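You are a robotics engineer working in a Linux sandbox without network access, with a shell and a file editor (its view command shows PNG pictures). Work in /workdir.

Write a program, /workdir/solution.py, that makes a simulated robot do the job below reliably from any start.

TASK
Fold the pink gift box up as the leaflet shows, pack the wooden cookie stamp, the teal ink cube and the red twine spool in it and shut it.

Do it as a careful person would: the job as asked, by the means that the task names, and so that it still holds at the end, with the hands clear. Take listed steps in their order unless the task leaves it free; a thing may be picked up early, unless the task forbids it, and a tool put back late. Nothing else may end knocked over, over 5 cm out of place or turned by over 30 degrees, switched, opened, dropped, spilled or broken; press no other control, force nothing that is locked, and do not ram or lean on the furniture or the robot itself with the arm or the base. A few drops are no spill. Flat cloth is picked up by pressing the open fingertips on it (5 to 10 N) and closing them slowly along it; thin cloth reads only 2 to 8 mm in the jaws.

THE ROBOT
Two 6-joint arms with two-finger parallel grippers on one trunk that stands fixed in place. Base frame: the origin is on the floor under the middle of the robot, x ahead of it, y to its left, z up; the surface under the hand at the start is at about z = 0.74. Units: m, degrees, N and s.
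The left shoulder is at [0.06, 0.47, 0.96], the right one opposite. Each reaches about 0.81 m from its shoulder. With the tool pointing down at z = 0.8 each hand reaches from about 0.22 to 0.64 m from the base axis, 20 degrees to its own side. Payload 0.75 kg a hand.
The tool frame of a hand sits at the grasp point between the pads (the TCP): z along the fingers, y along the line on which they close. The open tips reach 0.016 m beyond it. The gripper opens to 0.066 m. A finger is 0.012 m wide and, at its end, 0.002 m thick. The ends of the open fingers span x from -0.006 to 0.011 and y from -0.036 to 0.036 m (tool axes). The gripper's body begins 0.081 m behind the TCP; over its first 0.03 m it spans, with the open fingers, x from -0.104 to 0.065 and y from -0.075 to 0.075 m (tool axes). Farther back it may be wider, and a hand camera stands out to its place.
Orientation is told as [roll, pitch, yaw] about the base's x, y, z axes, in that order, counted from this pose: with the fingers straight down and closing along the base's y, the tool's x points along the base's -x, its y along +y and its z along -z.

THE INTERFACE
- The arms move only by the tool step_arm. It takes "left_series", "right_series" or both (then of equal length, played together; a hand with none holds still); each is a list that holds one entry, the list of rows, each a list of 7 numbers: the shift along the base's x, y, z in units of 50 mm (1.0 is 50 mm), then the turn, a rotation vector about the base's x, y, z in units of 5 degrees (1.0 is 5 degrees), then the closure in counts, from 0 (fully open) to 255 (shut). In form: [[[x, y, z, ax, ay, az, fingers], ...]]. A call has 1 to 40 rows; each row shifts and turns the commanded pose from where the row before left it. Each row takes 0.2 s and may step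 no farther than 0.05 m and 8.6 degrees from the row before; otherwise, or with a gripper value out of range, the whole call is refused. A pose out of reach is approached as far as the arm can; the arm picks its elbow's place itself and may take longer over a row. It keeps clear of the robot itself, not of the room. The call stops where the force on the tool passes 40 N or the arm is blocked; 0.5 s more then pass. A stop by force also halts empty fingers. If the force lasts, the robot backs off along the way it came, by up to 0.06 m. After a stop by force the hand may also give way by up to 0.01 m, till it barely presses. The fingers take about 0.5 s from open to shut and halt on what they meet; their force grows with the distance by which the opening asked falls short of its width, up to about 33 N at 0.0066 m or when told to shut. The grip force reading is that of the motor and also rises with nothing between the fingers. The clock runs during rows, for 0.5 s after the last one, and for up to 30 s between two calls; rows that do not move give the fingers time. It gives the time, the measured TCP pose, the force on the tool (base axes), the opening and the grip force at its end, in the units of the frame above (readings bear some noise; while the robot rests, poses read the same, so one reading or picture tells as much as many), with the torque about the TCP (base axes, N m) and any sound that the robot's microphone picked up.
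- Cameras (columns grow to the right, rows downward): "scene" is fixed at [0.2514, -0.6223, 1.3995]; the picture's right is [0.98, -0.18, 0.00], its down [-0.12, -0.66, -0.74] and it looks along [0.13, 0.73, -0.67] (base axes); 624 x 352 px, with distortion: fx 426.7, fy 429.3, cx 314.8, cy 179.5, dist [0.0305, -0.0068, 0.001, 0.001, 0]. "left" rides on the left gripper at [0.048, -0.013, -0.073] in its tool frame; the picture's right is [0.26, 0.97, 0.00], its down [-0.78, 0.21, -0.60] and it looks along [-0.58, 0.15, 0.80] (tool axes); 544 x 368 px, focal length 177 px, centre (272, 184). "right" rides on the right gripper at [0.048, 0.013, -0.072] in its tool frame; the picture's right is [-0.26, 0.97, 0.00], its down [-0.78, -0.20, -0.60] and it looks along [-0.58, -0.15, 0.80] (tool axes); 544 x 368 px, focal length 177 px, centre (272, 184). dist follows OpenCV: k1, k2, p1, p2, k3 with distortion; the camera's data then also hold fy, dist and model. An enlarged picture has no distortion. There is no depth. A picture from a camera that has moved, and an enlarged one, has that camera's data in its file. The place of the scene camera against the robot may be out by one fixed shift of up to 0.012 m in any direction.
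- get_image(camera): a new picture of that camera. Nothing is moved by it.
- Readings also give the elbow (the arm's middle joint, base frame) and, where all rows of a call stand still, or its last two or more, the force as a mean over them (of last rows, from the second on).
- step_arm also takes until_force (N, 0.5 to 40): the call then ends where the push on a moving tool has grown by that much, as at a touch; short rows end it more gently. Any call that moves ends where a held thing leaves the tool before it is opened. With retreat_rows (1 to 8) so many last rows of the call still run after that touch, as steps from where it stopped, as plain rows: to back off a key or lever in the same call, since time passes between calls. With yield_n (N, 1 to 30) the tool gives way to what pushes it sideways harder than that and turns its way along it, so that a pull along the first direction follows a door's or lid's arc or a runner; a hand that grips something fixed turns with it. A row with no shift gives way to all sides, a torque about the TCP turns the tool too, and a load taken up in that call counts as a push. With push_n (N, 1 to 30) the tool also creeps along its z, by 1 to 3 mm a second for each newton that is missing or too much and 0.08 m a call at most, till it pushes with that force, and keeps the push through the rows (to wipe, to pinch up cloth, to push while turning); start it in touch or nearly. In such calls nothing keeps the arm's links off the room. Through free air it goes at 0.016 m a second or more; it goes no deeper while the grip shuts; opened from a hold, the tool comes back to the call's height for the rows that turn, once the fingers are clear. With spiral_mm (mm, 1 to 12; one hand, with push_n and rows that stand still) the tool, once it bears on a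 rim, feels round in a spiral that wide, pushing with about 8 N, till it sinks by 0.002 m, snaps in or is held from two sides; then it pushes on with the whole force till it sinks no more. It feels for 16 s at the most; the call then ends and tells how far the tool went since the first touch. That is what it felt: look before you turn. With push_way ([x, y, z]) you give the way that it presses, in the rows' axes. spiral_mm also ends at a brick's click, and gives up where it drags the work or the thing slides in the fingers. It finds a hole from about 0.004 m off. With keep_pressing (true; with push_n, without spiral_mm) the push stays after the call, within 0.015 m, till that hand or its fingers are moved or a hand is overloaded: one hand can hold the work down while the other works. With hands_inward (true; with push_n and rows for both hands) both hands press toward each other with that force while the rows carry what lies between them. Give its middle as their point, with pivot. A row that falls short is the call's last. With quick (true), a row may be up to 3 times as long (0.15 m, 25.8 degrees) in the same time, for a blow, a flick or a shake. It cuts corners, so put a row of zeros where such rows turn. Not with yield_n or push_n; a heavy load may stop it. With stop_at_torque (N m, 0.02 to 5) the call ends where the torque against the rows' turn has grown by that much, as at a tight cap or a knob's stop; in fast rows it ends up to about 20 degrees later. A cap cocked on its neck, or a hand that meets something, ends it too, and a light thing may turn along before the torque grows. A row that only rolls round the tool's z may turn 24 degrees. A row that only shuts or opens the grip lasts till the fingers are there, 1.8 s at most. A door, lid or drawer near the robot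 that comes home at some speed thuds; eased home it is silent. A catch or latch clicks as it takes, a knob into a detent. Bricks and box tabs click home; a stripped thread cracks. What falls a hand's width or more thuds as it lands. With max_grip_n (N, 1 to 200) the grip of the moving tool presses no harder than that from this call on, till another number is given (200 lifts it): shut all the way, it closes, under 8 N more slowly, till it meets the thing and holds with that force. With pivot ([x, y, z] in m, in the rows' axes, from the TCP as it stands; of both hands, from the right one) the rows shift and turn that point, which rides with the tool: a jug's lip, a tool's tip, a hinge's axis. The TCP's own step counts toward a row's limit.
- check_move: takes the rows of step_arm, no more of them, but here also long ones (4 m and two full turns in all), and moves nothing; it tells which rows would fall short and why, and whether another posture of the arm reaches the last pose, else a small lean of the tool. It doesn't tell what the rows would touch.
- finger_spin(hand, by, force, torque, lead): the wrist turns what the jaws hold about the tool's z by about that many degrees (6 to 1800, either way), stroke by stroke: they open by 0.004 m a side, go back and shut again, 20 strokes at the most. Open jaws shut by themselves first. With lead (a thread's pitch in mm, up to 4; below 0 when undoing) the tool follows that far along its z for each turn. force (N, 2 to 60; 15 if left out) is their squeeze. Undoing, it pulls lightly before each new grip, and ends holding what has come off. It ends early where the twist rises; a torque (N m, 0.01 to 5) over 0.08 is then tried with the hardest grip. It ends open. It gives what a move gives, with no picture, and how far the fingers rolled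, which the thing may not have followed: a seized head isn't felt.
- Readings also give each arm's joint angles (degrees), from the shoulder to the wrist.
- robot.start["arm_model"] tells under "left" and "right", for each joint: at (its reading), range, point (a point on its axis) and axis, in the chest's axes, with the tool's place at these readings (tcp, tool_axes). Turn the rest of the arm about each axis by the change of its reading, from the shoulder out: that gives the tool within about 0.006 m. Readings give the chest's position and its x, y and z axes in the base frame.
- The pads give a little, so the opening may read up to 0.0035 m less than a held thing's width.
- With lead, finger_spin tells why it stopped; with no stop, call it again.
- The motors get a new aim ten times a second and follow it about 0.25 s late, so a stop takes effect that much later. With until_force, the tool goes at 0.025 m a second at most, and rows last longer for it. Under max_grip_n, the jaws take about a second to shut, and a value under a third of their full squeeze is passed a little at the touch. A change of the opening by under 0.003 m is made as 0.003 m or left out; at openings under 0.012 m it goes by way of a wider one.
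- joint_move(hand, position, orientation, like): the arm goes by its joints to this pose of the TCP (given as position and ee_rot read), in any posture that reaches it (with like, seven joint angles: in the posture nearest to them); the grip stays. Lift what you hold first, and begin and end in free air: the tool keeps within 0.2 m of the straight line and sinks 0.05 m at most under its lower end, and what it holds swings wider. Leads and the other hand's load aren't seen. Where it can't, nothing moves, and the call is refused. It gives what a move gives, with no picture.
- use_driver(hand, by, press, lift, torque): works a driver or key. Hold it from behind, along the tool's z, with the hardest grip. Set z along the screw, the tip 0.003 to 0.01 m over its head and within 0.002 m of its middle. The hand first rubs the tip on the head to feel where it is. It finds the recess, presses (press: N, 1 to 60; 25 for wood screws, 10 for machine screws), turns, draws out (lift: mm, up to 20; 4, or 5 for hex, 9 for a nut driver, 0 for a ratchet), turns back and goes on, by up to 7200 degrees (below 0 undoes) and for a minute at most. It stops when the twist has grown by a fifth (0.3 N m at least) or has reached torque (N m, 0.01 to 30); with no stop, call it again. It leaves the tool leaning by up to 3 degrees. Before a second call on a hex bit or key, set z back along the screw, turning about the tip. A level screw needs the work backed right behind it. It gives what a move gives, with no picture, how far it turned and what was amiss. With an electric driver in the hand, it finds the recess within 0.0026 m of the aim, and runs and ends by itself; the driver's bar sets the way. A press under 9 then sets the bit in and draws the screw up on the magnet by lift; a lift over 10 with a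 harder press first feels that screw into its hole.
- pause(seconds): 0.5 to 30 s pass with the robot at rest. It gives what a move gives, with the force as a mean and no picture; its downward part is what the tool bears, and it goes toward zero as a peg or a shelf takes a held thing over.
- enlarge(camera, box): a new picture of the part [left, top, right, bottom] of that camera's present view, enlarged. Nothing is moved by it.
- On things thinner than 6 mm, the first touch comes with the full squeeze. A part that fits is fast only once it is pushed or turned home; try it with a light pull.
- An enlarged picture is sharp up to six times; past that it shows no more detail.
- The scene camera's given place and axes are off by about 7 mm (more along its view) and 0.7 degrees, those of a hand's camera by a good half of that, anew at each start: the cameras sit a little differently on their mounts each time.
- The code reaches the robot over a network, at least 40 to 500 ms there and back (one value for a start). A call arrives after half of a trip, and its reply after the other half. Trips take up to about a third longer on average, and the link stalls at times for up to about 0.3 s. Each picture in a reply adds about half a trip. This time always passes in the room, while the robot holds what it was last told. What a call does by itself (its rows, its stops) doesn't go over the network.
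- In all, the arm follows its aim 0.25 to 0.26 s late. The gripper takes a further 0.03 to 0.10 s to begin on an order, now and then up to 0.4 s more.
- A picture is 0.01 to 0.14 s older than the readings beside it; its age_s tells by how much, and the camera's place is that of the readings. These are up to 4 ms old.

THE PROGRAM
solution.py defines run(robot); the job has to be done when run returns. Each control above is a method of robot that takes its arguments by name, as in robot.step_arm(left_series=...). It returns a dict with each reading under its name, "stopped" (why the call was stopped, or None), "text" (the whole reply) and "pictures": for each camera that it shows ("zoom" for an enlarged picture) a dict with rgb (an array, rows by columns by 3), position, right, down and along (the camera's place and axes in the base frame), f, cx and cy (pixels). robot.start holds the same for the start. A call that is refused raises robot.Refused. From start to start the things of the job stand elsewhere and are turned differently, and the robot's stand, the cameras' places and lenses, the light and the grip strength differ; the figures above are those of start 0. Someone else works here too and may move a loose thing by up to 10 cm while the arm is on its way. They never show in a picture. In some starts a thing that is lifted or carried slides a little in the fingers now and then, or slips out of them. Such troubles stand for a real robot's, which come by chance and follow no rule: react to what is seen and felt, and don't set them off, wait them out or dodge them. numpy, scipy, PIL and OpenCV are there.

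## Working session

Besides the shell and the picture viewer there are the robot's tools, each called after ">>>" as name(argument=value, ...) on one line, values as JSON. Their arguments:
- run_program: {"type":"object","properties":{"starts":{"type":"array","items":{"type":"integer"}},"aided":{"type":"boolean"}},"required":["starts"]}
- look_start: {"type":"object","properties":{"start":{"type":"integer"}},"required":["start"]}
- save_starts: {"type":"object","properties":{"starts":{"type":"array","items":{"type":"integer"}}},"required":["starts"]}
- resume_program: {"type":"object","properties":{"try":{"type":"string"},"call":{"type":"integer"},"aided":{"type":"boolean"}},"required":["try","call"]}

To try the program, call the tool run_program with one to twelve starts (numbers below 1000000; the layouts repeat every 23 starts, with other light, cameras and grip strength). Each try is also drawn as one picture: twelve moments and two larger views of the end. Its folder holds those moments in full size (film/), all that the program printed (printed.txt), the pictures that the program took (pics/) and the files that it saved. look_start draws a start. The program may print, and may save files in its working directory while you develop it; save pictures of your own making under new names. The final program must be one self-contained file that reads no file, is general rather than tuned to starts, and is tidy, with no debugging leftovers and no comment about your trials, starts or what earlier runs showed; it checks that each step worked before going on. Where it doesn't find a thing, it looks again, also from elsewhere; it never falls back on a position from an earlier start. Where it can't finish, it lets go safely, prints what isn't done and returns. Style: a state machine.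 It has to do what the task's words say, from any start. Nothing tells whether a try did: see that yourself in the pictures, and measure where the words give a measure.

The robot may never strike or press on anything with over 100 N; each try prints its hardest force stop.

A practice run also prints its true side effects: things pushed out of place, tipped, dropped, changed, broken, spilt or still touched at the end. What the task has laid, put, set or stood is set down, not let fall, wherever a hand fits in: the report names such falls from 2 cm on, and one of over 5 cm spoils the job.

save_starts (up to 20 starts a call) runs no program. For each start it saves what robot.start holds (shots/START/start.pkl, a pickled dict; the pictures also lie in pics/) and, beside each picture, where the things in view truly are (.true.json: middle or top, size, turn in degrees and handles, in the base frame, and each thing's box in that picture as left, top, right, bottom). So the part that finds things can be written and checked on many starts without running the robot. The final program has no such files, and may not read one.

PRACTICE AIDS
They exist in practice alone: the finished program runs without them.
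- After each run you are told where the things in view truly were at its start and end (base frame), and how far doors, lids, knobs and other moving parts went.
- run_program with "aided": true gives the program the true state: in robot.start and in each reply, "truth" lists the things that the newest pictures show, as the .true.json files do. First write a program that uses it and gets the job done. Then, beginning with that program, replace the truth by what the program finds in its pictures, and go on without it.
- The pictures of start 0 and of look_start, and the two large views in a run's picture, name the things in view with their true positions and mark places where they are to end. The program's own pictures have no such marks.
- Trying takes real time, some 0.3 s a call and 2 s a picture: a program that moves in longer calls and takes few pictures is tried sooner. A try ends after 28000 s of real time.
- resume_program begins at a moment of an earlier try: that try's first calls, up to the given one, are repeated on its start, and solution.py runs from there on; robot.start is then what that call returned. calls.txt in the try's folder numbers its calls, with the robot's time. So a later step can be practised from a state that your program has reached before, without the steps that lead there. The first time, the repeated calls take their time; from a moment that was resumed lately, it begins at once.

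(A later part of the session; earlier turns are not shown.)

```bash
cd /workdir; cat src/f_moves.py
```

```text
def leaning(heading, lean):
    """Direction from the fingertips to the wrist."""
    return turn(Z, heading) @ turn(Y, lean) @ Z


def hand_at(place, point, wrist, closing, finger=0.0):
    """Tip frame for a point (mm) and directions in a frame; finger is that point's offset on the closing line."""
    axes = tool_axes(-np.asarray(wrist, float), np.asarray(closing, float))
    return place @ frame(np.asarray(point, float) * MM, axes) @ frame([0, -finger, 0])


def raised(pose, height):
    return frame(height * Z) @ pose


def pinching(carton, name, along, hand, lean, gap, x, height=0.0):
    """One fingertip stands on the card at a flap's crease, the other lies outward of it."""
    height += 1.5 + 2 * np.sin(np.radians(max(-lean, 0)))
    return Stance(hand_at(carton.crease(name), (x, along, height), leaning(0, lean), hand * X, -hand * gap / 2), gap)


def backed(pose, distance):
    return pose @ frame([0, 0, -distance])


def pinch_courses(carton, name, length, along, roll):
    x = max(length * np.cos(np.radians(carton.angles[name])) - 63.3, -5)
    for hand in (1, -1):
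        steps = [(2, x, 45), (2, x + 3, 25), (2, x + 1, 5), (2, x, 5), (2, x, 0), (-roll / 2, x, 0), (-roll, x, 0)]
        yield [pinching(carton, name, along, hand, lean, OPEN_GAP, x, height) for lean, x, height in steps]


def pinch_up(body, carton, name, length, along, roll):
    """Lift a flap a little: the outer fingertip pinches its edge, and the hand rolls in about the inner one."""
    arm, crease, load = body.left, carton.crease(name), -24 * Z
    course = body.begin(arm, pinch_courses(carton, name, length, along, roll), carton, list(PANELS))
    hand = np.sign(course[0].pose[:3, 1] @ crease[:3, 0])
    body.go({arm: course[1:3]}, 0.08)
    body.go({arm: course[3:4]}, 0.1)
    body.settle(arm)
    body.go({arm: course[4:5]}, 0.02)
    body.press(arm, load)
    body.squeeze(arm, (length - 9) * MM, 6, max_grip_n=6)
    gap = arm.gap
    x = (apply(inverse(crease), arm.pose[:3, 3])[0] - gap / 2) / MM
    rolling = [pinching(carton, name, along, hand, -lean, gap, x).pose for lean in (0, 2, *np.linspace(4, roll, 6))]
    body.move(arm, rolling, 0.05, push=load)
    body.call("pause", seconds=3)
    body.move(arm, rolling[-2:-5:-1], 0.05, push=load / 3)
    body.squeeze(arm, OPEN_GAP, 3)
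    body.move(arm, [raised(arm.target, 0.003), pinching(carton, name, along, hand, 0, OPEN_GAP, x + 4, 45).pose])


def front_stance(carton, tip, lean, skew, hand, gap, push=np.zeros(3)):
    """A hand over the front wall, with its outer fingertip at a point (mm) and a force in the crease's frame."""
    crease = carton.crease("front")
    pose = hand_at(crease, np.add(tip, (0, -26, 0)), turn(Y, lean) @ turn(X, skew) @ Z, hand * slope(-lean), hand * max(gap, CARD) / 2)
    return Stance(pose, gap, crease[:3, :3] @ push)


FRONT_HANDS = list(product((0, 14, -14, 26, -26), (1, -1)))
FRONT_PANELS = ["front", "base", "left front ear", "right front ear"]


def erect_courses(carton):
    """The fingers get around the creased front wall, grip it and turn it past upright."""
    rest = np.radians(carton.angles["front"])
    for hand in FRONT_HANDS:
        def under(x, z):
            return front_stance(carton, (x, 0, z), 45, *hand, 0.03)

        def gripping(angle, gap=0.0, radius=41):
            return front_stance(carton, turn(Y, -angle) @ [radius, 0, -1.5 - gap / 2 / MM], 90 - angle, *hand, gap)

        yield Course(start=[under(85, 50)], near=[under(68, 6)],
                     grip=[under(61 * (np.cos(rest) - np.sin(rest)) + 9, 6), gripping(45)],
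                     turn=[gripping(angle) for angle in np.linspace(56, 115, 6)],
                     back=[gripping(angle) for angle in np.linspace(102, 66, 4)],
                     leave=[gripping(66, 0.03, radius) for radius in (41, 90)])


def over_courses(carton, top, radius=55):
    """One fingertip gets behind the raised front wall and pushes it in; far over, its flat ears give way."""
    rest = min(carton.angles["front"], 82)
    for hand in FRONT_HANDS:
        def pushing(angle, force=0.0, off=0.0):
            lean = np.interp(angle, (90, 160), (8, 19))
            tip = turn(Y, -angle) @ [radius, 0, -1.5]
            if angle < 90 - lean:
                tip = turn(Y, -angle) @ [62.7, 0, -1.5] - (62.7 - radius) * leaning(0, lean)
            return front_stance(carton, tip + off * X, lean, *hand, 0.03 + off * MM, force * slope(angle + 90))

        first = pushing(rest, off=12)
        yield Course(start=[first._replace(pose=raised(first.pose, 0.04))], near=[first],
                     push=[pushing(angle, (angle - rest) / 12) for angle in np.linspace(rest, min(top, 140), 7)],
                     force=[pushing(angle, (angle - 126) / 3) for angle in np.arange(top, 147, -4)[::-1]],
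                     back=[*(pushing(angle) for angle in (145, 125, 105, 88) if angle < top), pushing(85, off=10)],
                     leave=[first._replace(pose=raised(pushing(85, off=12).pose, 0.04))])


def flap_courses(carton, side):
    """The open fingertips come down on a flat side."""
    s = sign_of(side)
    for heading, lean, x, roll in product((90, 70, 50, 110), (30, 20), (0, 14), (90, 270, 60, 240, 120, 300)):
        pose = carton.base @ frame([x * MM, s * 0.182, CARD], hand_axes(s * heading, lean, roll))
        yield [Stance(raised(pose, height), OPEN_GAP) for height in (0.04, 0.006, 0)]


def hold_down(body, carton, side, force=18):
    arm = body.arms[side]
    course = body.travel(arm, flap_courses(carton, side), carton, side_panels_of(side)[:3])
    body.go({arm: course[1:2]}, 0.1)
    body.go({arm: course[2:]}, 0.02)
    body.press(arm, -force * Z)


def hand_axes(heading, lean, roll):
    """Tool axes for a hand that leans toward a heading; at no roll the fingers close in the plane of the lean."""
    return turn(Z, heading) @ turn(Y, lean) @ turn(Z, roll - 90) @ DOWN


FINGER_EDGES = np.array([(*(finger_size(depth) * turn(Z, angle)[:2, 0]), -depth)
                         for depth in range(0, 60, 2) for angle in range(0, 360, 30)]) * MM


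def against(carton, name, point, axes):
    """The shut hand's tip frame over a point (mm) of a flap, with the fingers just touching its outer face."""
    flap = carton.flap(name)
    pose = frame(apply(flap, np.array([*point, 0]) * MM), carton.base[:3, :3] @ axes)
    beyond, height = carton.beside(name, apply(pose, FINGER_EDGES))
    return frame(-flap[:3, 2] * (height[beyond < 0].max() + CARD / 2)) @ pose


def sign_of(side):
    return 1 if side == "left" else -1


def ear_courses(carton, side, end, top=152):
    """The shut fingertips get behind an ear, low down, swing it in (to the ninth stance) and let it come back."""
    name, s = f"{side} {end} ear", sign_of(side)
    point = (45, -15 * np.sign(carton.crease(name)[2, 1]))
    angles = [*np.linspace(carton.angles[name], top, 7), top - 25, top - 55]
    shares = np.clip(np.array(angles) / top, 0, 1)
    states = [carton.bent({name: angle, end: (1 - k) * carton.angles[end] + k * 92}) for angle, k in zip(angles, shares)]
    choices = {"back": ((62, 75), (110, 128, 146), (32, 40, 48), (24, 36)),
               "front": ((110, 140), (72, 90), (8, 20, 32), (30, 42))}[end]
    for h0, h1, l0, l1, roll, twist in product(*choices, (0, 180), (0, 35, -35)):
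        poses = [against(state, name, point, hand_axes(s * (h0 + k * (h1 - h0)), l0 + k * (l1 - l0), roll + twist))
                 for state, k in zip(states, shares)]
        first, last = (frame(-0.012 * states[k].flap(name)[:3, 2]) @ poses[k] for k in (0, -1))
        yield [Stance(pose, 0) for pose in (backed(first, 0.05), first, *poses, backed(last, 0.05))]


def slope(angle):
    """Direction in a crease's frame, so many degrees up from outward."""
    return turn(Y, -angle) @ X


def on_inner(outer, curl, radius, off=1.5):
    """A point (mm, in the outer wall's crease frame) over the inner wall, for two angles of the rolled side."""
    inner = outer + curl
    return 63.1 * slope(outer) + 6.6 * slope(outer + curl / 2) + radius * slope(inner) + off * slope(inner - 90)


def side_stance(carton, side, tip, lean, gap, finger, hand, twist=0):
    """A hand that leans outward over a side, its lower (-1) or upper (1) fingertip at a point."""
    crease, s = carton.crease(side + " outer"), sign_of(side)
    return Stance(hand_at(crease, tip + [0, 14 * s, 0], turn(X, -8 * s) @ leaning(0, lean),
                          hand * turn(Z, twist) @ slope(-lean), -hand * finger * gap / 2), gap)


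def curl_courses(carton, side, lean=45, overlap=22):
    """The lower finger slips under a side's raised edge (third stance), then curls the side up and inward."""
    def lifting(outer, curl):
        if outer + curl < 90 - lean:
            return on_inner(outer, curl, 61) - overlap * leaning(0, lean)
        return on_inner(outer, curl, 61 - overlap, 2.5)

    shapes = [(12, 6), (22, 13), (32, 21), (45, 31), (60, 42), (76, 53), (90, 66)]
    tips = np.array([(152, 0, 60), (144, 0, 18), *(lifting(*shape) for shape in shapes)])
    for hand in (1, -1):
        yield [side_stance(carton, side, tip, lean, OPEN_GAP, -1, hand) for tip in tips]


def roll_courses(carton, side, radius=42):
    """The upper fingertip folds the inner wall over, the lower one backs the outer wall, and they close on both.
    Closing while the hand leans inward keeps the tabs off the floor; leaning further drives them into their slots."""
    outer, curl = carton.angles[side + " outer"], carton.angles[side + " top"] + carton.angles[side + " inner"]
    for first_lean, twist, hand in product((30, 22), (0, 7, -7), (1, -1)):
        def pushing(outer, curl, off=3):
            return side_stance(carton, side, on_inner(outer, curl, radius, off), first_lean, OPEN_GAP, 1, hand, twist)

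        def pinching(curl, lean):
            tip = on_inner(90, curl, radius)
            gap = max((2 - tip[0]) / np.cos(np.radians(lean)), ([-1, 0, 64] - tip) @ slope(-lean))
            return side_stance(carton, side, tip, lean, gap * MM, 1, hand, twist)

        def seating(lean):
            sine, cosine = np.sin(np.radians(-lean)), np.cos(np.radians(lean))
            gap = (9.5 + 41 * sine) / cosine
            return side_stance(carton, side, np.array([-8, 0, 63.1 - 41 * cosine - gap * sine]), lean, gap * MM, 1, hand, twist)

        first = pushing(outer, curl, 22)
        yield Course(
            start=[first._replace(pose=backed(first.pose, 0.05))], near=[first],
            push=[pushing(*shape) for shape in np.linspace((outer, curl), (90, 85), 6)],
            fold=[pinching(*shape) for shape in np.linspace((100, first_lean), (145, -12), 6)],
            close=[pinching(*shape) for shape in np.linspace((155, -12), (180, -8), 4)],
            seat=[seating(lean) for lean in (-2, -7, -12, -17)])


def wing_courses(carton, place, top=144):
    """The left hand grips the lifted wing, slides the blank to a place by it, and there raises the back wall."""
    def swung(angle, straighten=0, place=place):
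        keys = (0, 45, 70, 105, 135)
        lid, wing = np.interp(angle, keys, (0, 0, 0, 0, -3)), np.interp(angle, keys, (45, 30, 19, 6, 0))
        return Carton(place, {"back": angle, "lid": lid, "left wing": -straighten if straighten else wing})

    resting = Carton(place, {"back": 78, "left wing": -3})
    for skew, hand in product((-18, -9, 0), (1, -1)):
        def under(x, z):
            return Stance(hand_at(carton.crease("left wing"), (x, -12, z), leaning(1.1 * skew, 45),
                                  hand * leaning(1.1 * skew, -45), -hand * 0.015), 0.03)

        def holding(state, out=0.0, gap=0.0):
            pose = hand_at(state.flap("left wing"), (36, -12, 0), turn(Z, skew) @ X, hand * Z)
            return Stance(backed(pose, out), gap)

        stops = [holding(swung(0, place=stop)) for stop in np.linspace(carton.place, place, 5)]
        yield Course(
            start=[under(80, 50)], near=[under(64, 3)], grip=[under(44, 2), stops[0]], slide=stops[1:],
            swing=[holding(swung(angle)) for angle in np.linspace(9, top, 15)],
            back=[holding(swung(*shape)) for shape in ((130, 4), (115, 10), (100, 16), (85, 20))],
            rest=[holding(resting)], leave=[holding(resting, out, 0.04) for out in (0, 0.04)])


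WING_PANELS = ["left wing", "lid", "tuck", "back"]


def raise_back_wall(body, carton, place):
    """Tells whether the fingers got hold of the wing."""
    arm = body.left
    course = approach(body, arm, wing_courses(carton, place), carton, WING_PANELS, 4)
    body.go({arm: course.grip}, 0.04, max_grip_n=30)
    body.squeeze(arm, 0, 5)
    if arm.gap < 0.0012:
        body.go({arm: course.grip[:1] + course.near + course.start}, 0.06)
        return False
    body.go({arm: course.slide}, 0.06)
    blank = Carton(place)
    blank.coming = [blank.bent({"back": angle}) for angle in range(70, 151, 10)]
    hold_down(body, blank, "right")
    body.go({arm: course.swing}, 0.06)
    body.call("pause", seconds=5)
    body.go({arm: course.back}, 0.06)
    body.call("pause", seconds=2)
    body.go({arm: course.rest}, 0.06)
    body.squeeze(arm, 0.04, 3)
    body.go({arm: course.leave}, 0.1)
    body.move(body.right, [raised(body.right.target, height) for height in (0.003, 0.06)])
    return True


def erect_front_wall(body, carton):
    arm = body.left
    course = approach(body, arm, erect_courses(carton), carton, FRONT_PANELS)
    body.go({arm: course.grip}, 0.04, max_grip_n=200)
    body.squeeze(arm, 0, 4)
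    body.go({arm: course.turn}, 0.04)
    body.call("pause", seconds=3)
    body.go({arm: course.back}, 0.04)
    body.go({arm: course.leave}, 0.08)


def push_front_wall(body, carton, top):
    """Push the front wall in to an angle, and let it spring back."""
    arm = body.left
    course = approach(body, arm, over_courses(carton, top), carton, FRONT_PANELS)
    body.go({arm: course.push}, 0.04)
    for stance in course.force:
        body.go({arm: [stance]}, 0.02)
        body.call("pause", seconds=2)
        if np.linalg.norm(arm.force) > 28:
            break
    body.call("pause", seconds=5)
    body.go({arm: course.back + course.leave}, 0.06)


def drag_courses(carton, places):
    """The upright fingertips come down on the flat left side (third stance) and take the box through some places."""
    for heading in (0, 180):
        poses = [hand_at(lying(*place), (0, 138, 3), Z, turn(Z, heading) @ X) for place in (carton.place, *places)]
        yield [Stance(pose, OPEN_GAP) for pose in (raised(poses[0], 0.04), raised(poses[0], 0.006), *poses)]


def drag(body, carton, places, force=22):
    arm = body.left
    course = body.begin(arm, drag_courses(carton, places), carton, side_panels_of("left")[:3], 3)
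    body.go({arm: course[1:2]}, 0.1)
    body.settle(arm)
    body.go({arm: course[2:3]}, 0.02)
    body.press(arm, -force * Z)
    stances = []
    for old, new in zip(course[2:], course[3:]):
        way = (new.pose - old.pose)[:3, 3]
        push = -force * Z + 0.45 * force * way / max(np.linalg.norm(way), 0.005)
        stances += [Stance(blend(old.pose, new.pose, share), OPEN_GAP, push) for share in (0.05, 1)]
    body.go({arm: stances}, 0.05)
    body.press(arm, -force * Z)
    body.move(arm, [raised(arm.target, 0.003), raised(arm.target, 0.04)])


def push_ear(body, arm, carton, side, end, top=156):
    course = body.travel(arm, ear_courses(carton, side, end, top), carton, [f"{side} {end} ear"])
    body.go({arm: course[1:2]}, 0.08)
    body.settle(arm)
    body.go({arm: course[2:9]}, 0.04)
    body.call("pause", seconds=4)
    body.go({arm: course[9:]}, 0.04)


def lid_courses(carton, side, height):
    """The fingers reach over a wing, one on each face, as far as the lid."""
    s = sign_of(side)
    for pitch, hand in product((10, 22), (1, -1)):
        pose = hand_at(carton.flap("lid"), (height, s * 55, 0), turn(Z, -s * pitch) @ Y * s, hand * Z)
        yield [Stance(backed(pose, 0.1), 0.05), Stance(pose, 0.05)]


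def carry_courses(carton, places):
    """The fingers come down over the tuck, grip the lid, draw it upright and slide the box through some places."""
    stops = [carton.place]
    for place in places:
        stops += list(np.linspace(stops[-1], place, int(abs(place[2] - stops[-1][2]) / 0.4) + 2)[1:])
    leant = apply(inverse(carton.base) @ carton.flap("lid"), [0.12, 0, 0])[0] / MM
    for lean, hand in product((0, 22, 45, -22), (1, -1)):
        def holding(place, x, z, gap=0.0, out=0.0):
            pose = hand_at(lying(*place), (x, 1.2 * lean, z), leaning(90, lean), hand * X)
            return Stance(backed(pose, out), gap)

        yield Course(start=[holding(stops[0], leant, 153, OPEN_GAP, 0.1)], down=[holding(stops[0], leant, 153, OPEN_GAP)],
                     upright=[holding(stops[0], 68, 153, 0.012)],
                     carry=[*(holding(stop, 70, 156) for stop in stops), holding(stops[-1], 70, 153)],
                     leave=[holding(stops[-1], leant, 153, OPEN_GAP, out) for out in (0, 0.1)])


def carry(body, carton, places):
    arm = body.left
    course = body.begin(arm, carry_courses(carton, places), carton, ["lid", "tuck", "left wing", "right wing"], 2)
    body.go({arm: course.down}, 0.08)
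    body.go({arm: course.upright}, 0.04)
    body.settle(arm)
    body.squeeze(arm, 0, 6, max_grip_n=30)
    body.go({arm: course.carry}, 0.06)
    body.squeeze(arm, 0.012, 3)
    body.go({arm: course.leave}, 0.1)


class Hold:
    """A hand that grips a panel of the box and keeps it down."""

    def __init__(self, body, arm, carton, panel):
        self.body, self.arm, self.carton, self.panel = body, arm, carton, panel
        self.grasp = inverse(carton.panel(panel)) @ arm.target

    def pose(self, carton):
        return carton.panel(self.panel) @ self.grasp

    def take(self, poses, force=0, speed=0.05):
        self.body.move(self.arm, poses, speed, gap=0, push=-force * Z)

    def shift(self, old, new, force):
        """Slide the box over the table from one place to another, and bear down on it again."""
        grasp = inverse(lying(*old)) @ self.arm.target
        self.body.press(self.arm, -1 * Z)
        self.take([lying(*place) @ grasp for place in np.linspace(old, new, 5)[1:]], 1)
        self.body.press(self.arm, -force * Z)

    def let_go(self, way):
        self.body.press(self.arm, 0 * Z)
        self.body.squeeze(self.arm, 0.04, 3)
        self.body.move(self.arm, [backed(self.arm.target, way)])


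def grip_lid(body, carton, side, force, height=48):
    """The right hand grips the lid from one side and bears down along it."""
    arm = body.right
    course = body.begin(arm, lid_courses(carton, side, height), carton, ["lid", side + " wing"])
    body.go({arm: course[1:]}, 0.06)
    body.settle(arm)
    body.squeeze(arm, 0, 7, max_grip_n=30)
    body.press(arm, -force * carton.flap("back")[:3, 0])
    return Hold(body, arm, carton, "lid")


def pull_upright(hold, carton, aim=95):
    """Draw the lid forward while the load keeps the base from sliding; the back wall stays a little short of the aim."""
    angles = np.linspace((carton.angles["back"], carton.angles["lid"]), (aim, 90 - aim), 4)
    hold.take([hold.pose(carton.bent({"back": back, "lid": lid})) for back, lid in angles], 12, 0.03)


def side_panels_of(side):
    return [f"{side} {name}" for name in ("outer", "top", "inner", "front ear", "back ear")]


def curl_side(body, hold, carton, side):
    """The holding hand tips the box so that a side's edge rises; the left hand gets under it and curls it up."""
    arm, s = body.left, sign_of(side)
    course = body.travel(arm, curl_courses(carton, side), carton, side_panels_of(side))
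    level, pivot = hold.arm.target, carton.base @ frame([0, -s * 0.0933, 0])
    hold.take([pivot @ frame(axes=turn(X, s * 10)) @ inverse(pivot) @ level], 0, 0.03)
    body.go({arm: course[1:2]}, 0.06)
    body.settle(arm)
    body.go({arm: course[2:3]}, 0.04)
    hold.take([level], 12, 0.03)
    body.go({arm: course[3:]}, 0.04)
    body.call("pause", seconds=4)
    body.go({arm: course[5:-1][::-1]}, 0.05)
    body.move(arm, [frame(carton.base[:3, 1] * s * 0.04 + 0.03 * Z) @ arm.target])


def roll_side(body, carton, side):
    """Fold a side's inner wall over the ears and pinch it home; tells whether its tabs clicked."""
    arm, clicks = body.left, body.clicks
    course = body.travel(arm, roll_courses(carton, side), carton, side_panels_of(side))
    body.go({arm: course.near}, 0.06)
    body.settle(arm)
    body.go({arm: course.push + course.fold}, 0.04, max_grip_n=200)
    body.go({arm: course.close}, 0.03)
    for force in (14, 18, 22, 22):
        body.go({arm: [course.seat[0]._replace(gap=0.016)]}, 0.03)
        body.squeeze(arm, 0, 5)
        body.press(arm, -force * Z)
        body.go({arm: [stance._replace(gap=0, push=-force * Z) for stance in course.seat[1:]]}, 0.02)
        body.call("pause", seconds=3)
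        body.press(arm, -3 * Z)
        body.squeeze(arm, 0.03, 3)
        if body.clicks >= clicks + 2:
            break
    body.move(arm, [course.seat[0].pose, backed(course.seat[0].pose, 0.08)], 0.08)
    return body.clicks > clicks


def rounding(angle, radius, off=0.0):
    """Where (mm, in a crease's frame) a fingertip pushes a flap of the lid, which gives way a little."""
    return turn(Y, -angle) @ [radius, 0, -2.5 - off] + [0, 0, 4 * np.sin(np.radians(max(angle, 0)))]


def round_courses(carton, name, skews, closing, radius=42):
    """One fingertip gets behind a flap of the lid and takes it round, while the other stays behind the lid."""
    crease, rest = carton.crease(name), carton.angles[name]
    for skew, hand in product(skews, (1, -1)):
        def leading(angle, off=0.0, behind=7):
            tip = rounding(angle, radius, off)
            gap = max(tip[2] + behind, 0) * MM
            return Stance(hand_at(crease, tip, turn(Z, skew) @ X, hand * Z, hand * gap / 2), gap)

        first, last = leading(rest, 16), leading(0.45 * closing[-1], 0, 14)
        yield Course(
            start=[first._replace(pose=backed(first.pose, 0.05))], near=[first],
            push=[leading(angle) for angle in np.linspace(rest, 90, 7)],
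            close=[leading(angle, 0, 2) for angle in closing],
            release=[*(leading(angle, 0, 3) for angle in closing[-2::-1]), leading(90, 0, 8), last],
            leave=[last._replace(pose=backed(last.pose, 0.06))])


def approach(body, arm, courses, carton, touched, still=None):
    """Bring a hand exactly to the near stance of the best of some courses, and give that course."""
    course = body.begin(arm, courses, carton, touched, still)
    body.go({arm: course.near}, 0.08)
    body.settle(arm)
    return course


def bend_tuck(body, carton):
    """Crease the tuck no further than leaves it spring to press on the front wall."""
    arm = body.left
    course = approach(body, arm, round_courses(carton, "tuck", (0, 25, -25), (105, 120)), carton, ["tuck", "lid"], 10)
    body.follow(arm, [course.push[k] for k in (1, 1, 2, 2, 2, 3, 3, 4, 5, 6)] + course.close, 0.04, max_grip_n=200)
    body.call("pause", seconds=4)
    body.go({arm: course.release + course.leave}, 0.06)


def flatten_wing(body, arm, carton, side):
    """Pinch a wing flat on the lid and keep hold of both; gives the course for letting go."""
    name, skews = side + " wing", -sign_of(side) * np.array([0, 15, 30, 45])
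    courses = round_courses(carton, name, skews, (105, 120, 135, 150, 165, 178))
    course = approach(body, arm, courses, carton, [name, "lid"], 10)
    body.go({arm: course.push + course.close}, 0.04, max_grip_n=200)
    body.squeeze(arm, 0, 4)
    return course


def shut_courses(carton, radius=38):
    """One fingertip takes the tuck round till the wings stop it. The fingers grip the corner between lid and tuck
    and swing it down till the tuck is in; then the one on the lid presses it home."""
    rest = carton.angles["lid"]
    for steep, sideways, hand in product((38, 46), (0, 20, -20), (1, -1)):
        def leaned(place, tip, steep, offset):
            wrist = turn(slope(90 - steep), sideways) @ slope(-steep)
            return hand_at(place, tip, wrist, hand * slope(90 - steep), hand * offset)

        def leading(angle, off=0.0):
            tip = rounding(angle, radius, off)
            gap = np.clip((tip[2] + 9) * MM / np.cos(np.radians(steep)), 0, OPEN_GAP)
            return Stance(leaned(carton.crease("tuck"), tip, steep, gap / 2), gap)

        corner = turn(Y, -115) @ [radius, 0, -1.5]
        width = (corner[2] + 1.5) / np.cos(np.radians(steep))
        spot = [115, 0, 0] + corner - width * slope(90 - steep)

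        def cornering(lid, steep=steep, gap=0.0, force=0.0):
            back = np.interp(lid, (rest, 70), (carton.angles["back"], 90))
            pose = leaned(carton.bent({"back": back, "lid": lid}).flap("lid"), spot, steep, -(gap or width * MM) / 2)
            return Stance(pose, gap, -force * Z)

        first, last = leading(carton.angles["tuck"], 14), cornering(90, 90, OPEN_GAP)
        yield Course(
            start=[first._replace(pose=backed(first.pose, 0.05))], near=[first],
            push=[*(leading(angle) for angle in np.linspace(carton.angles["tuck"], 100, 4)),
                  cornering(rest, gap=width * MM + 0.003)],
            swing=[cornering(lid, force=4) for lid in np.linspace(rest, 70, 7)],
            press=[cornering(71, steep + 18, width * MM + 0.008), cornering(74, steep + 34, OPEN_GAP),
                   cornering(80, 87, OPEN_GAP), last],
            leave=[last._replace(pose=raised(last.pose, 0.06))])


def grip_corner(body, carton):
    """The left hand takes the corner between lid and tuck; gives the course for shutting."""
    arm = body.left
    course = approach(body, arm, shut_courses(carton), carton, ["lid", "tuck"], 6)
    body.follow(arm, course.push[1:], 0.04, 1.5)
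    body.squeeze(arm, 0, 6, max_grip_n=10)
    return course


def swing_lid_shut(body, course):
    arm = body.left
    for stance in course.swing[::2] + course.press:
        body.go({arm: [stance]}, 0.04)
    body.press(arm, -10 * Z)
    body.call("pause", seconds=6)
    body.go({arm: course.leave}, 0.05)


def transfer_course(item, grasp, places, height):
    """The stances that take an item, in a grasp, through some frames of its top; it is carried at a height."""
    def holding(place, gap=0.0, out=0.0):
        return Stance(backed(place @ grasp, out), gap)

    source, goal, loose = places[0], places[-1], (item.width + 9) * MM
    way = [raised(place, TABLE + ITEM_HEIGHT + height - place[2, 3]) for place in places]
    way[1:] = [blend(old, new, share) for old, new in zip(way, way[1:]) for share in (1 / 3, 2 / 3, 1)]
    return Course(start=[holding(source, OPEN_GAP, 0.07)], near=[holding(source, OPEN_GAP, 0.02)],
                  grip=[holding(source, OPEN_GAP)], carry=[holding(place) for place in way],
                  lower=[holding(raised(goal, 0.012))], place=[holding(raised(goal, -0.001))],
                  leave=[holding(goal, loose), holding(raised(goal, height + 0.01), loose)])


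def grasp_at(heading, lean, hand):
    """Tip frame, in that of an item's top, with the fingers level on two sides of it."""
    return frame([0, 0, -0.011], hand_axes(heading, lean, 90 * hand))


def headings(item):
    return range(0, 360, 90 if item.width == item.size else 30)


def fetch_courses(item, source, relays):
    """The right hand brings an item to one of some relays: spots on the table, each with a turn of the item."""
    for relay, heading, lean, hand in product(relays, headings(item), (0, 15, 28, 40), (1, -1)):
        yield transfer_course(item, grasp_at(heading, lean, hand), [source, relayed(source, *relay)], 0.036)


def relayed(source, spot, spin):
    return frame([*spot, TABLE + ITEM_HEIGHT], turn(Z, spin) @ source[:3, :3])


def stow_courses(item, source, carton):
    """The left hand sets an item on its spot in the box, leaning toward the front and clear of the lid."""
    side = np.sign(apply(inverse(carton.base), source[:3, 3])[1])
    for heading, hand, wide in product(headings(item), (1, -1), (100, 150)):
        def at(x, y):
            return carton.base @ frame([x * MM, y * MM, CARD + ITEM_HEIGHT], turn(Z, 180 - heading))

        places = [source, at(item.spot[0] - 50, side * wide), at(item.spot[0] - 15, item.spot[1]), at(*item.spot)]
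        yield transfer_course(item, grasp_at(heading, item.lean, hand), places, 0.078)


def transfer(body, arm, item, course):
    """Tells whether the item was in the fingers up to its goal."""
    def holds():
        return abs(arm.gap / MM - item.width) < 7

    body.go({arm: course.near}, 0.08)
    body.settle(arm)
    body.go({arm: course.grip}, 0.04)
    body.squeeze(arm, 0, 6, max_grip_n=25)
    kept = holds() and not body.go({arm: course.carry + course.lower}, 0.09, expect="left the tool") and holds()
    if not kept:
        body.squeeze(arm, (item.width + 12) * MM, 3)
        body.move(arm, [raised(arm.target, TABLE + 0.1 - arm.target[2, 3])])
        return False
    body.settle(arm)
    body.go({arm: course.place}, 0.03)
    body.squeeze(arm, course.leave[0].gap, 4)
    body.go({arm: course.leave}, 0.08)
    return True
```

```bash
cd /workdir; cat src/g_job.py
```

```text
def station(x, y, yaw):
    return np.array([x, y, np.radians(yaw)])


BACK_STATION = station(0.295, 0.24, -3)
FRONT_STATION = station(0.352, 0.245, -62)
EAR_STATIONS = {"left": station(0.368, 0.245, -32), "right": station(0.375, 0.22, -188)}
ROLL_STATIONS = {"left": FRONT_STATION, "right": EAR_STATIONS["right"]}
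WING_SPOT = np.array([0.465, 0.35])        # where the left hand can work on the wing at any turn of the blank
SWAYING = ("front", "back", "lid")         # creases that change without being worked on
FAR_EDGE = 0.605                           # the leaflet stands beyond this
RELAYS = [(0.26, -0.04), (0.3, -0.04), (0.26, -0.005), (0.3, -0.005), (0.35, -0.005),
          (0.27, 0.035), (0.31, 0.035), (0.35, 0.035), (0.4, 0.035)]
SEARCH_FOCI = [("right", 0.4, -0.2), ("right", 0.52, -0.14), ("left", 0.36, 0.03), ("left", 0.42, 0.2),
               ("right", 0.35, -0.36), ("left", 0.4, 0.38), ("right", 0.55, -0.3), ("left", 0.24, 0.2)]


class Job:
    """The state machine: each state does one step, checks it and names the state to follow."""

    TRIES = 5

    def __init__(self, robot):
        self.body = Body(robot)
        self.carton = None
        self.lenses = {}                       # for each hand a view that is blind only where its fingers are
        self.hold = None                       # the right hand's grip on the lid
        self.wing_holds = {}                   # for each hand that pinches a wing, its course
        self.side = "left"                     # the side that is being folded
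        self.places = {}                       # frames of the tops of the items outside the box
        self.unpacked = list(ITEMS)
        self.visits = Counter()

    def run(self, state=None):
        state = state or self.find_box
        while state:
            state = self.step(state)

    def step(self, state):
        self.stage = (state.__name__, self.side, len(self.unpacked))
        self.visits[self.stage] += 1
        if self.visits[self.stage] > self.TRIES * (3 if state == self.next_item else 1):
            return self.give_up(state)
        try:
            return state()
        except (Trouble, self.body.robot.Refused) as trouble:
            print(f"{state.__name__}: {trouble}")
            self.recover(trouble)
            return state

    @property
    def attempt(self):
        """How often the present state has been tried before."""
        return self.visits[self.stage] - 1

    # Seeing

    def observe(self, changes=None, place=None, arm=None):
        """Measure the box. Changes give, for each crease that was worked on, its likely, least and greatest angle."""
        arm, changes = arm or self.body.left, changes or {}
        expected = self.carton.bent({name: angles[0] for name, angles in changes.items()})
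        self.carton = expected = expected if place is None else expected.moved(place)
        doubts, views = {name: angles[1:] for name, angles in changes.items() if angles[1:]}, []
        for pose in self.vantages(arm, expected, list(doubts)):
            views.append(self.body.look_from(arm, pose, self.carton))
            share, seen = track(views, expected, doubts)
            self.carton = expected.moved(seen.place).bent({name: seen.angles[name] for name in (*changes, *SWAYING)})
            if share > 0.7 and all(abs(seen.angles[name] - expected.angles[name]) < 25 for name in doubts):
                break
        if share < 0.35:
            self.carton = expected
            raise Trouble("the box is not to be seen")
        return self.carton.angles

    def vantages(self, arm, carton, names):
        """Three poses, well apart, from which a hand sees the box and the named creases best."""
        middles = [apply(carton.flap(name), [0.03, 0, 0]) for name in names]
        focus = np.mean([apply(carton.base, [0, 0, 0.03])] * max(len(names), 1) + middles, 0)
        lens = self.lenses[arm]
        options = list(self.body.lookouts(arm, carton, [focus], (14, 36), [0.215]))
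        if len(options) < 6:
            options += self.body.lookouts(arm, carton, [focus], (25, 48, 60), [0.26])
        rated = sorted(options, key=lambda option: np.log(vagueness(lens, lens.riding(option[0]), carton, names))
                       + 0.4 * np.abs(option[1] - arm.aim).max())
        chosen = []
        for pose, _ in rated:
            if all(apart(pose, other)[0] > 0.08 for other in chosen):
                chosen.append(pose)
        return chosen[:3]

    def overview(self, side, x, y, span=0.15):
        """A hand's view that shows as much as may be of the table around a point."""
        def shortfall(option):
            pose, q = option
            hidden = 1 - lens.shows(lens.project(area, lens.riding(pose))).mean()
            return 4 * hidden + pose[2, 2] + 2 * pose[2, 3] + 0.1 * np.abs(q - arm.aim).max()

        arm = self.body.arms[side]
        lens, steps = self.lenses[arm], np.linspace(-span, span, 7)
        area = np.array(list(product(x + steps, y + steps, [TABLE])))
        options = self.body.lookouts(arm, self.carton, [[x, y, TABLE]], (8, 24, 40), (0.2, 0.29))
        return self.body.look_from(arm, min(options, key=shortfall)[0], self.carton)

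    def spot(self, view, item, centre, span):
        """Note where a view shows an item, if it does."""
        score, place = spot_item(view, item, np.array([*centre[:2], TABLE + ITEM_HEIGHT + 0.002]), span)
        if score > 0.55:
            self.places[item] = place
        return score > 0.55

    def seek(self, items):
        """Look over the table till some items are found; gives the last view."""
        for side, x, y in SEARCH_FOCI:
            view = self.overview(side, x, y)
            items = [item for item in items if not self.spot(view, item, (x, y), 240)]
            self.fence()
            if not items:
                return view
            self.body.park(self.body.arms[side], self.carton)
        raise Trouble(f"the {items[0].name} is not to be seen")

    def fence(self, but=None):
        """Keep the arms clear of the items on the table."""
        self.body.blocks = [(place, np.array([0.022, 0.022, 0.003])) for item, place in self.places.items() if item != but]

    # Holding and moving the box

    def bring(self, place):
        """See that the box, with its lid up, stands at a station."""
        off = np.abs(self.carton.place - place)
        if off[:2].max() < 0.022 and off[2] < np.radians(7):
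            return
        if self.hold and off[2] < np.radians(45):
            self.hold.shift(self.carton.place, place, 12)
        else:
            self.let_go()
            carry(self.body, self.carton, [place])
        self.observe({"back": (self.carton.angles["back"], 50, 100)} if not self.hold else {}, place)

    def take_lid(self, force, height=48):
        """The right hand grips the lid over the wing that faces it."""
        if not self.hold:
            side = "left" if self.side == "right" else "right"
            self.hold = grip_lid(self.body, self.carton, side, force, height)
            self.body.wary = False
            if not 0.001 < self.body.right.gap < 0.006:
                self.let_go()
                raise Trouble("the right hand has missed the lid")
            return True

    def square_back(self, aim):
        pull_upright(self.hold, self.carton, aim)
        self.observe({"back": (88, 70, 100), "lid": (2,)})

    def let_go(self, park=True):
        if self.hold:
            hold, self.hold = self.hold, None
            hold.let_go(0.1)
            self.body.wary = not self.wing_holds
            if park:
                self.body.park(self.body.right, self.carton)

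    def clear_hand(self, arm):
        """Open a hand and draw it back."""
        self.body.press(arm, 0 * Z)
        self.body.squeeze(arm, min(arm.gap + 0.025, OPEN_GAP), 3)
        self.body.move(arm, [raised(backed(arm.target, 0.04), 0.02)], 0.06)

    def recover(self, trouble):
        """Free the working hands and measure the box anew."""
        try:
            if not isinstance(trouble, Moved):
                for arm in self.body.arms.values():
                    if arm not in self.wing_holds and not (self.hold and arm is self.hold.arm):
                        self.clear_hand(arm)
            if len(self.lenses) == 2:
                arm = self.body.right if self.body.left in self.wing_holds else self.body.left
                self.observe(arm=arm)
        except (Trouble, self.body.robot.Refused) as further:
            print(f"recovering: {further}")

    def give_up(self, state):
        for arm in self.body.arms.values():
            try:
                self.clear_hand(arm)
                self.body.park(arm, self.carton)
            except (Trouble, self.body.robot.Refused) as trouble:
                print(f"letting go: {trouble}")
        print(f"Not done: the step {state.__name__} and those after it.")

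    # States

    def find_box(self):
        views = [self.body.look(camera) for camera in ("scene", *SIDES)]
        carton = sweep(views, Carton((0.38, 0.12, 0)), PANELS, 0.3, 180, 0.03)
        self.carton = sweep(views, carton, PANELS, 0.05, 12, 0.01)
        return self.calibrate

    def calibrate(self):
        """Both hands look at the flat blank from many sides, which tells where hands and cameras truly are."""
        body, found = self.body, []
        for arm in (body.right, body.left):
            body.park(body.other(arm), self.carton)
            foci = apply(self.carton.base, np.array([(0, 130, 0), (-30, 60, 0), (130, 70, 0)]) * [MM, sign_of(arm.side) * MM, 0])
            options = list(body.lookouts(arm, self.carton, foci, (8, 28, 45), (0.1, 0.17)))
            views = [body.look_from(arm, pose, self.carton) for pose in spread_out(options, arm.aim, 7)]
            found += [rims for view in views if (rims := lock_on(view, self.carton))]
            self.lenses[arm] = views[0]
            views[0].blind = np.minimum.reduce([view.blind for view in views])
        place, misfit = calibrate([body.left, body.right], found, self.carton.place)
        if misfit > 0.45 or min(sum(rims.view.arm is arm for rims in found) for arm in self.lenses) < 5:
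            self.lenses.clear()
            return self.find_box
        for arm, lens in self.lenses.items():
            lens.pose = lens.corrected(arm.offset, arm.mount)
        self.carton = Carton(place)
        return self.find_items

    def find_items(self):
        self.seek(ITEMS)
        self.body.park(self.body.right, self.carton)
        return self.lay_out

    def lay_out(self):
        """Drag the blank till its left wing is in easy reach."""
        body, carton = self.body, self.carton
        way = WING_SPOT - apply(carton.base, [0.18, 0.106, 0])[:2]
        way[0] = min(way[0], max(FAR_EDGE - apply(carton.base, np.c_[OUTLINE, 0 * OUTLINE[:, 0]])[:, 0].max(), 0))
        costs = []
        for courses in (pinch_courses(carton, "left wing", 54.5, -11, 40), wing_courses(carton, BACK_STATION)):
            body.choose(body.left, courses, carton, PANELS, 4)
            costs.append(body.cost)
        if max(costs) < 0.25 or np.linalg.norm(way) < 0.02:
            return self.crease_wing
        place = carton.place + [*way, 0]
        drag(body, carton, [place])
        self.observe(place=place)
        return self.lay_out

    def crease_wing(self):
        pinch_up(self.body, self.carton, "left wing", 54.5, -11, 40)
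        angles = self.observe({"left wing": (20, 0, 40)})
        return self.raise_back if angles["left wing"] > 14 else self.lay_out

    def raise_back(self):
        if not raise_back_wall(self.body, self.carton, BACK_STATION):
            self.observe({"left wing": (self.carton.angles["left wing"], 0, 40)})
            return self.crease_wing
        self.carton = Carton(BACK_STATION, {"back": 76})
        self.body.park(self.body.right, self.carton)
        angles = self.observe({"back": (76, 0, 100), "left wing": (0, -10, 40)})
        return self.crease_front if angles["back"] > 50 else self.lay_out

    def crease_front(self):
        self.let_go()
        self.bring(FRONT_STATION)
        rest = self.carton.angles["front"]
        pinch_up(self.body, self.carton, "front", 62.7, -15, 24 if rest < 5 else 34)
        angles = self.observe({"front": (rest + 10, 0, 45), "back": (self.carton.angles["back"], 50, 90)})
        return self.erect_front if angles["front"] > 15 else self.crease_front

    def erect_front(self):
        if self.take_lid(16):
            self.observe({"back": (self.carton.angles["back"], 50, 90)})
        erect_front_wall(self.body, self.carton)
        front = self.observe({"front": (63, 0, 90)})["front"]
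        return self.set_front if front > 45 else self.erect_front if front > 12 else self.crease_front

    def set_front(self):
        push_front_wall(self.body, self.carton, 155 + 3 * self.attempt)
        ears = {side + " front ear": (-30, -60, 0) for side in SIDES}
        if self.observe({"front": (90, 50, 110)} | ears)["front"] < 86:
            return self.set_front
        self.square_back(95)
        return self.fold_back_ear

    def fold_ear(self, end):
        """Tells whether the ear stays in."""
        self.bring(EAR_STATIONS[self.side])
        if self.take_lid(12) or self.carton.angles["back"] < 82:
            self.square_back(95)
        name = f"{self.side} {end} ear"
        push_ear(self.body, self.body.left, self.carton, self.side, end, 156 + 4 * min(self.attempt, 2))
        return self.observe({name: (85, -45, 105)})[name] > 72

    def fold_back_ear(self):
        return self.fold_front_ear if self.fold_ear("back") else self.fold_back_ear

    def fold_front_ear(self):
        return self.curl_side if self.fold_ear("front") else self.fold_front_ear

    def curl_side(self):
        curl_side(self.body, self.hold, self.carton, self.side)
        outer, top, inner = side_panels_of(self.side)[:3]
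        angles = self.observe({outer: (50, 0, 80), top: (22, 0, 50), inner: (0, -15, 30)})
        return self.square_walls if angles[outer] > 35 and angles[top] + angles[inner] > 8 else self.curl_side

    def square_walls(self):
        """Stand the front and the back wall upright, or their ears would stick up into the fold of the side."""
        self.bring(ROLL_STATIONS[self.side])
        self.take_lid(12)
        if self.side == "left":
            self.square_back(99)
            push_front_wall(self.body, self.carton, 97)
        angles = self.observe({"front": (89, 70, 100)})
        return self.roll_side if min(angles["front"], angles["back"]) > 83 or self.attempt else self.square_walls

    def roll_side(self):
        outer, top, inner, *ears = side_panels_of(self.side)
        if not roll_side(self.body, self.carton, self.side):
            self.observe({outer: (60, 20, 95), top: (50, 0, 100), inner: (45, -10, 110)})
            return self.square_walls
        rolled = {outer: (90,), top: (85,), inner: (95,), "front": (90,), "back": (90,)} | {ear: (90,) for ear in ears}
        self.observe(rolled)
        self.let_go()
        if self.side == "right":
            return self.next_item
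        self.side = "right"
        self.observe()
        return self.fold_back_ear

    def next_item(self):
        """Decide what the first unpacked item needs."""
        if not self.unpacked:
            return self.crease_tuck
        item = self.unpacked[0]
        if item not in self.places:
            self.seek([item])
        if self.inside(self.places[item]):
            self.places.pop(self.unpacked.pop(0))
            return self.next_item
        self.fence(item)
        fetched = self.visits["fetch_item", self.side, len(self.unpacked)]
        return self.stow_item if self.stow_cost(item, self.places[item]) < 0.7 + 0.6 * fetched else self.fetch_item

    def stow_cost(self, item, place):
        self.body.choose(self.body.left, stow_courses(item, place, self.carton), self.carton)
        return self.body.cost

    def inside(self, place):
        return (np.abs(apply(inverse(self.carton.base), place[:3, 3])[:2]) < [0.045, 0.07]).all()

    def reach_item(self, arm, item, courses):
        """Hover over an item till a look bears out its place; gives the course, or None if it is gone."""
        for _ in range(3):
            before = self.places.pop(item)
            course = self.body.travel(arm, courses(before), self.carton)
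            view = self.body.look(arm.side)
            if not self.spot(view, item, before[:3, 3], 130):
                return None
            if apart(before, self.places[item])[0] < 0.012:
                return self.body.travel(arm, courses(self.places[item]), self.carton)

    def fetch_item(self):
        body, item = self.body, self.unpacked[0]
        body.park(body.left, self.carton)
        body.park(body.right, self.carton)
        relays = product(RELAYS, range(-30, 60, 15 if item.width == item.size else 30))
        relays = sorted(relays, key=lambda relay: self.stow_cost(item, relayed(self.places[item], *relay)))
        view = self.overview("right", 0.33, 0, 0.1)
        relays = [(spot, spin) for spot, spin in relays if bare_table(view, spot)][:5]
        if not relays:
            raise Trouble("there is no free spot between the hands")
        course = self.reach_item(body.right, item, lambda place: fetch_courses(item, place, relays))
        if course:
            grasp = inverse(self.places.pop(item)) @ course.grip[0].pose
            if transfer(body, body.right, item, course):
                self.places[item] = course.leave[0].pose @ inverse(grasp)
        body.park(body.right, self.carton)
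        return self.next_item

    def stow_item(self):
        body, item = self.body, self.unpacked[0]
        self.observe()
        course = self.reach_item(body.left, item, lambda place: stow_courses(item, place, self.carton))
        if course:
            del self.places[item]
            transfer(body, body.left, item, course)
            self.spot(self.overview("left", *apply(self.carton.base, [-0.02, 0, 0])[:2], 0.06), item, self.carton.place, 130)
        return self.next_item

    def crease_tuck(self):
        self.observe()
        self.bring(ROLL_STATIONS["right"])
        if self.take_lid(10, 92):
            self.observe()
        bend_tuck(self.body, self.carton)
        return self.fold_right_wing if self.observe({"tuck": (60, 0, 100)})["tuck"] > 40 else self.crease_tuck

    def fold_wing(self, arm, side, force):
        """Pinch a wing flat and hold the box by it; tells whether that worked."""
        name, course = side + " wing", flatten_wing(self.body, arm, self.carton, side)
        if not 0.0045 < arm.gap < 0.011:
            self.body.go({arm: course.release + course.leave}, 0.06)
            self.observe({name: (60, -10, 110)}, arm=arm)
            return False
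        self.body.press(self.body.other(arm), 0 * Z)
        self.body.press(arm, -force * Z)
        self.wing_holds[arm], self.carton = course, self.carton.bent({name: 172})
        return True

    def release_wing(self, arm, side):
        course = self.wing_holds.pop(arm)
        self.body.press(arm, 0 * Z)
        self.body.go({arm: course.release + course.leave}, 0.06)
        self.carton = self.carton.bent({side + " wing": 104})

    def fold_right_wing(self):
        if not self.fold_wing(self.body.left, "right", 16):
            return self.fold_right_wing
        self.let_go(park=False)
        self.observe({"left wing": (10, -10, 35)}, arm=self.body.right)
        return self.fold_left_wing

    def fold_left_wing(self):
        if not self.fold_wing(self.body.right, "left", 8):
            return self.fold_left_wing
        self.release_wing(self.body.left, "right")
        self.observe({"right wing": (104, 60, 120), "tuck": (self.carton.angles["tuck"], 30, 100)})
        return self.shut_lid

    def shut_lid(self):
        body = self.body
        course = grip_corner(body, self.carton)
        if body.left.gap < 0.025:
            raise Trouble("the left hand has missed the tuck")
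        self.release_wing(body.right, "left")
        swing_lid_shut(body, course)
        body.park(body.right, self.carton)
        return self.check_lid

    def check_lid(self):
        lid = self.observe({"tuck": (90,), "lid": (90, 0, 95)})["lid"]
        self.body.park(self.body.left, self.carton)
        print("The box is packed and shut." if lid > 85 else "Not done: the lid is not shut.")


def spread_out(options, start, count):
    """Of some poses with their joint angles, so many that differ most, in an order that keeps the way short."""
    angles = np.array([q for _, q in options])
    weighted = angles * [2, 2, 2, 1, 1.3, 0.6]
    picks = [cdist([start], angles).argmin()]
    while len(picks) < count:
        picks.append(cdist(weighted[picks], weighted).min(0).argmax())
    order = picks[:1]
    while len(order) < len(set(picks)):
        order.append(min(set(picks) - set(order), key=lambda k: np.abs(angles[k] - angles[order[-1]]).max()))
    return [options[k][0] for k in order]


def run(robot):
    Job(robot).run()
```

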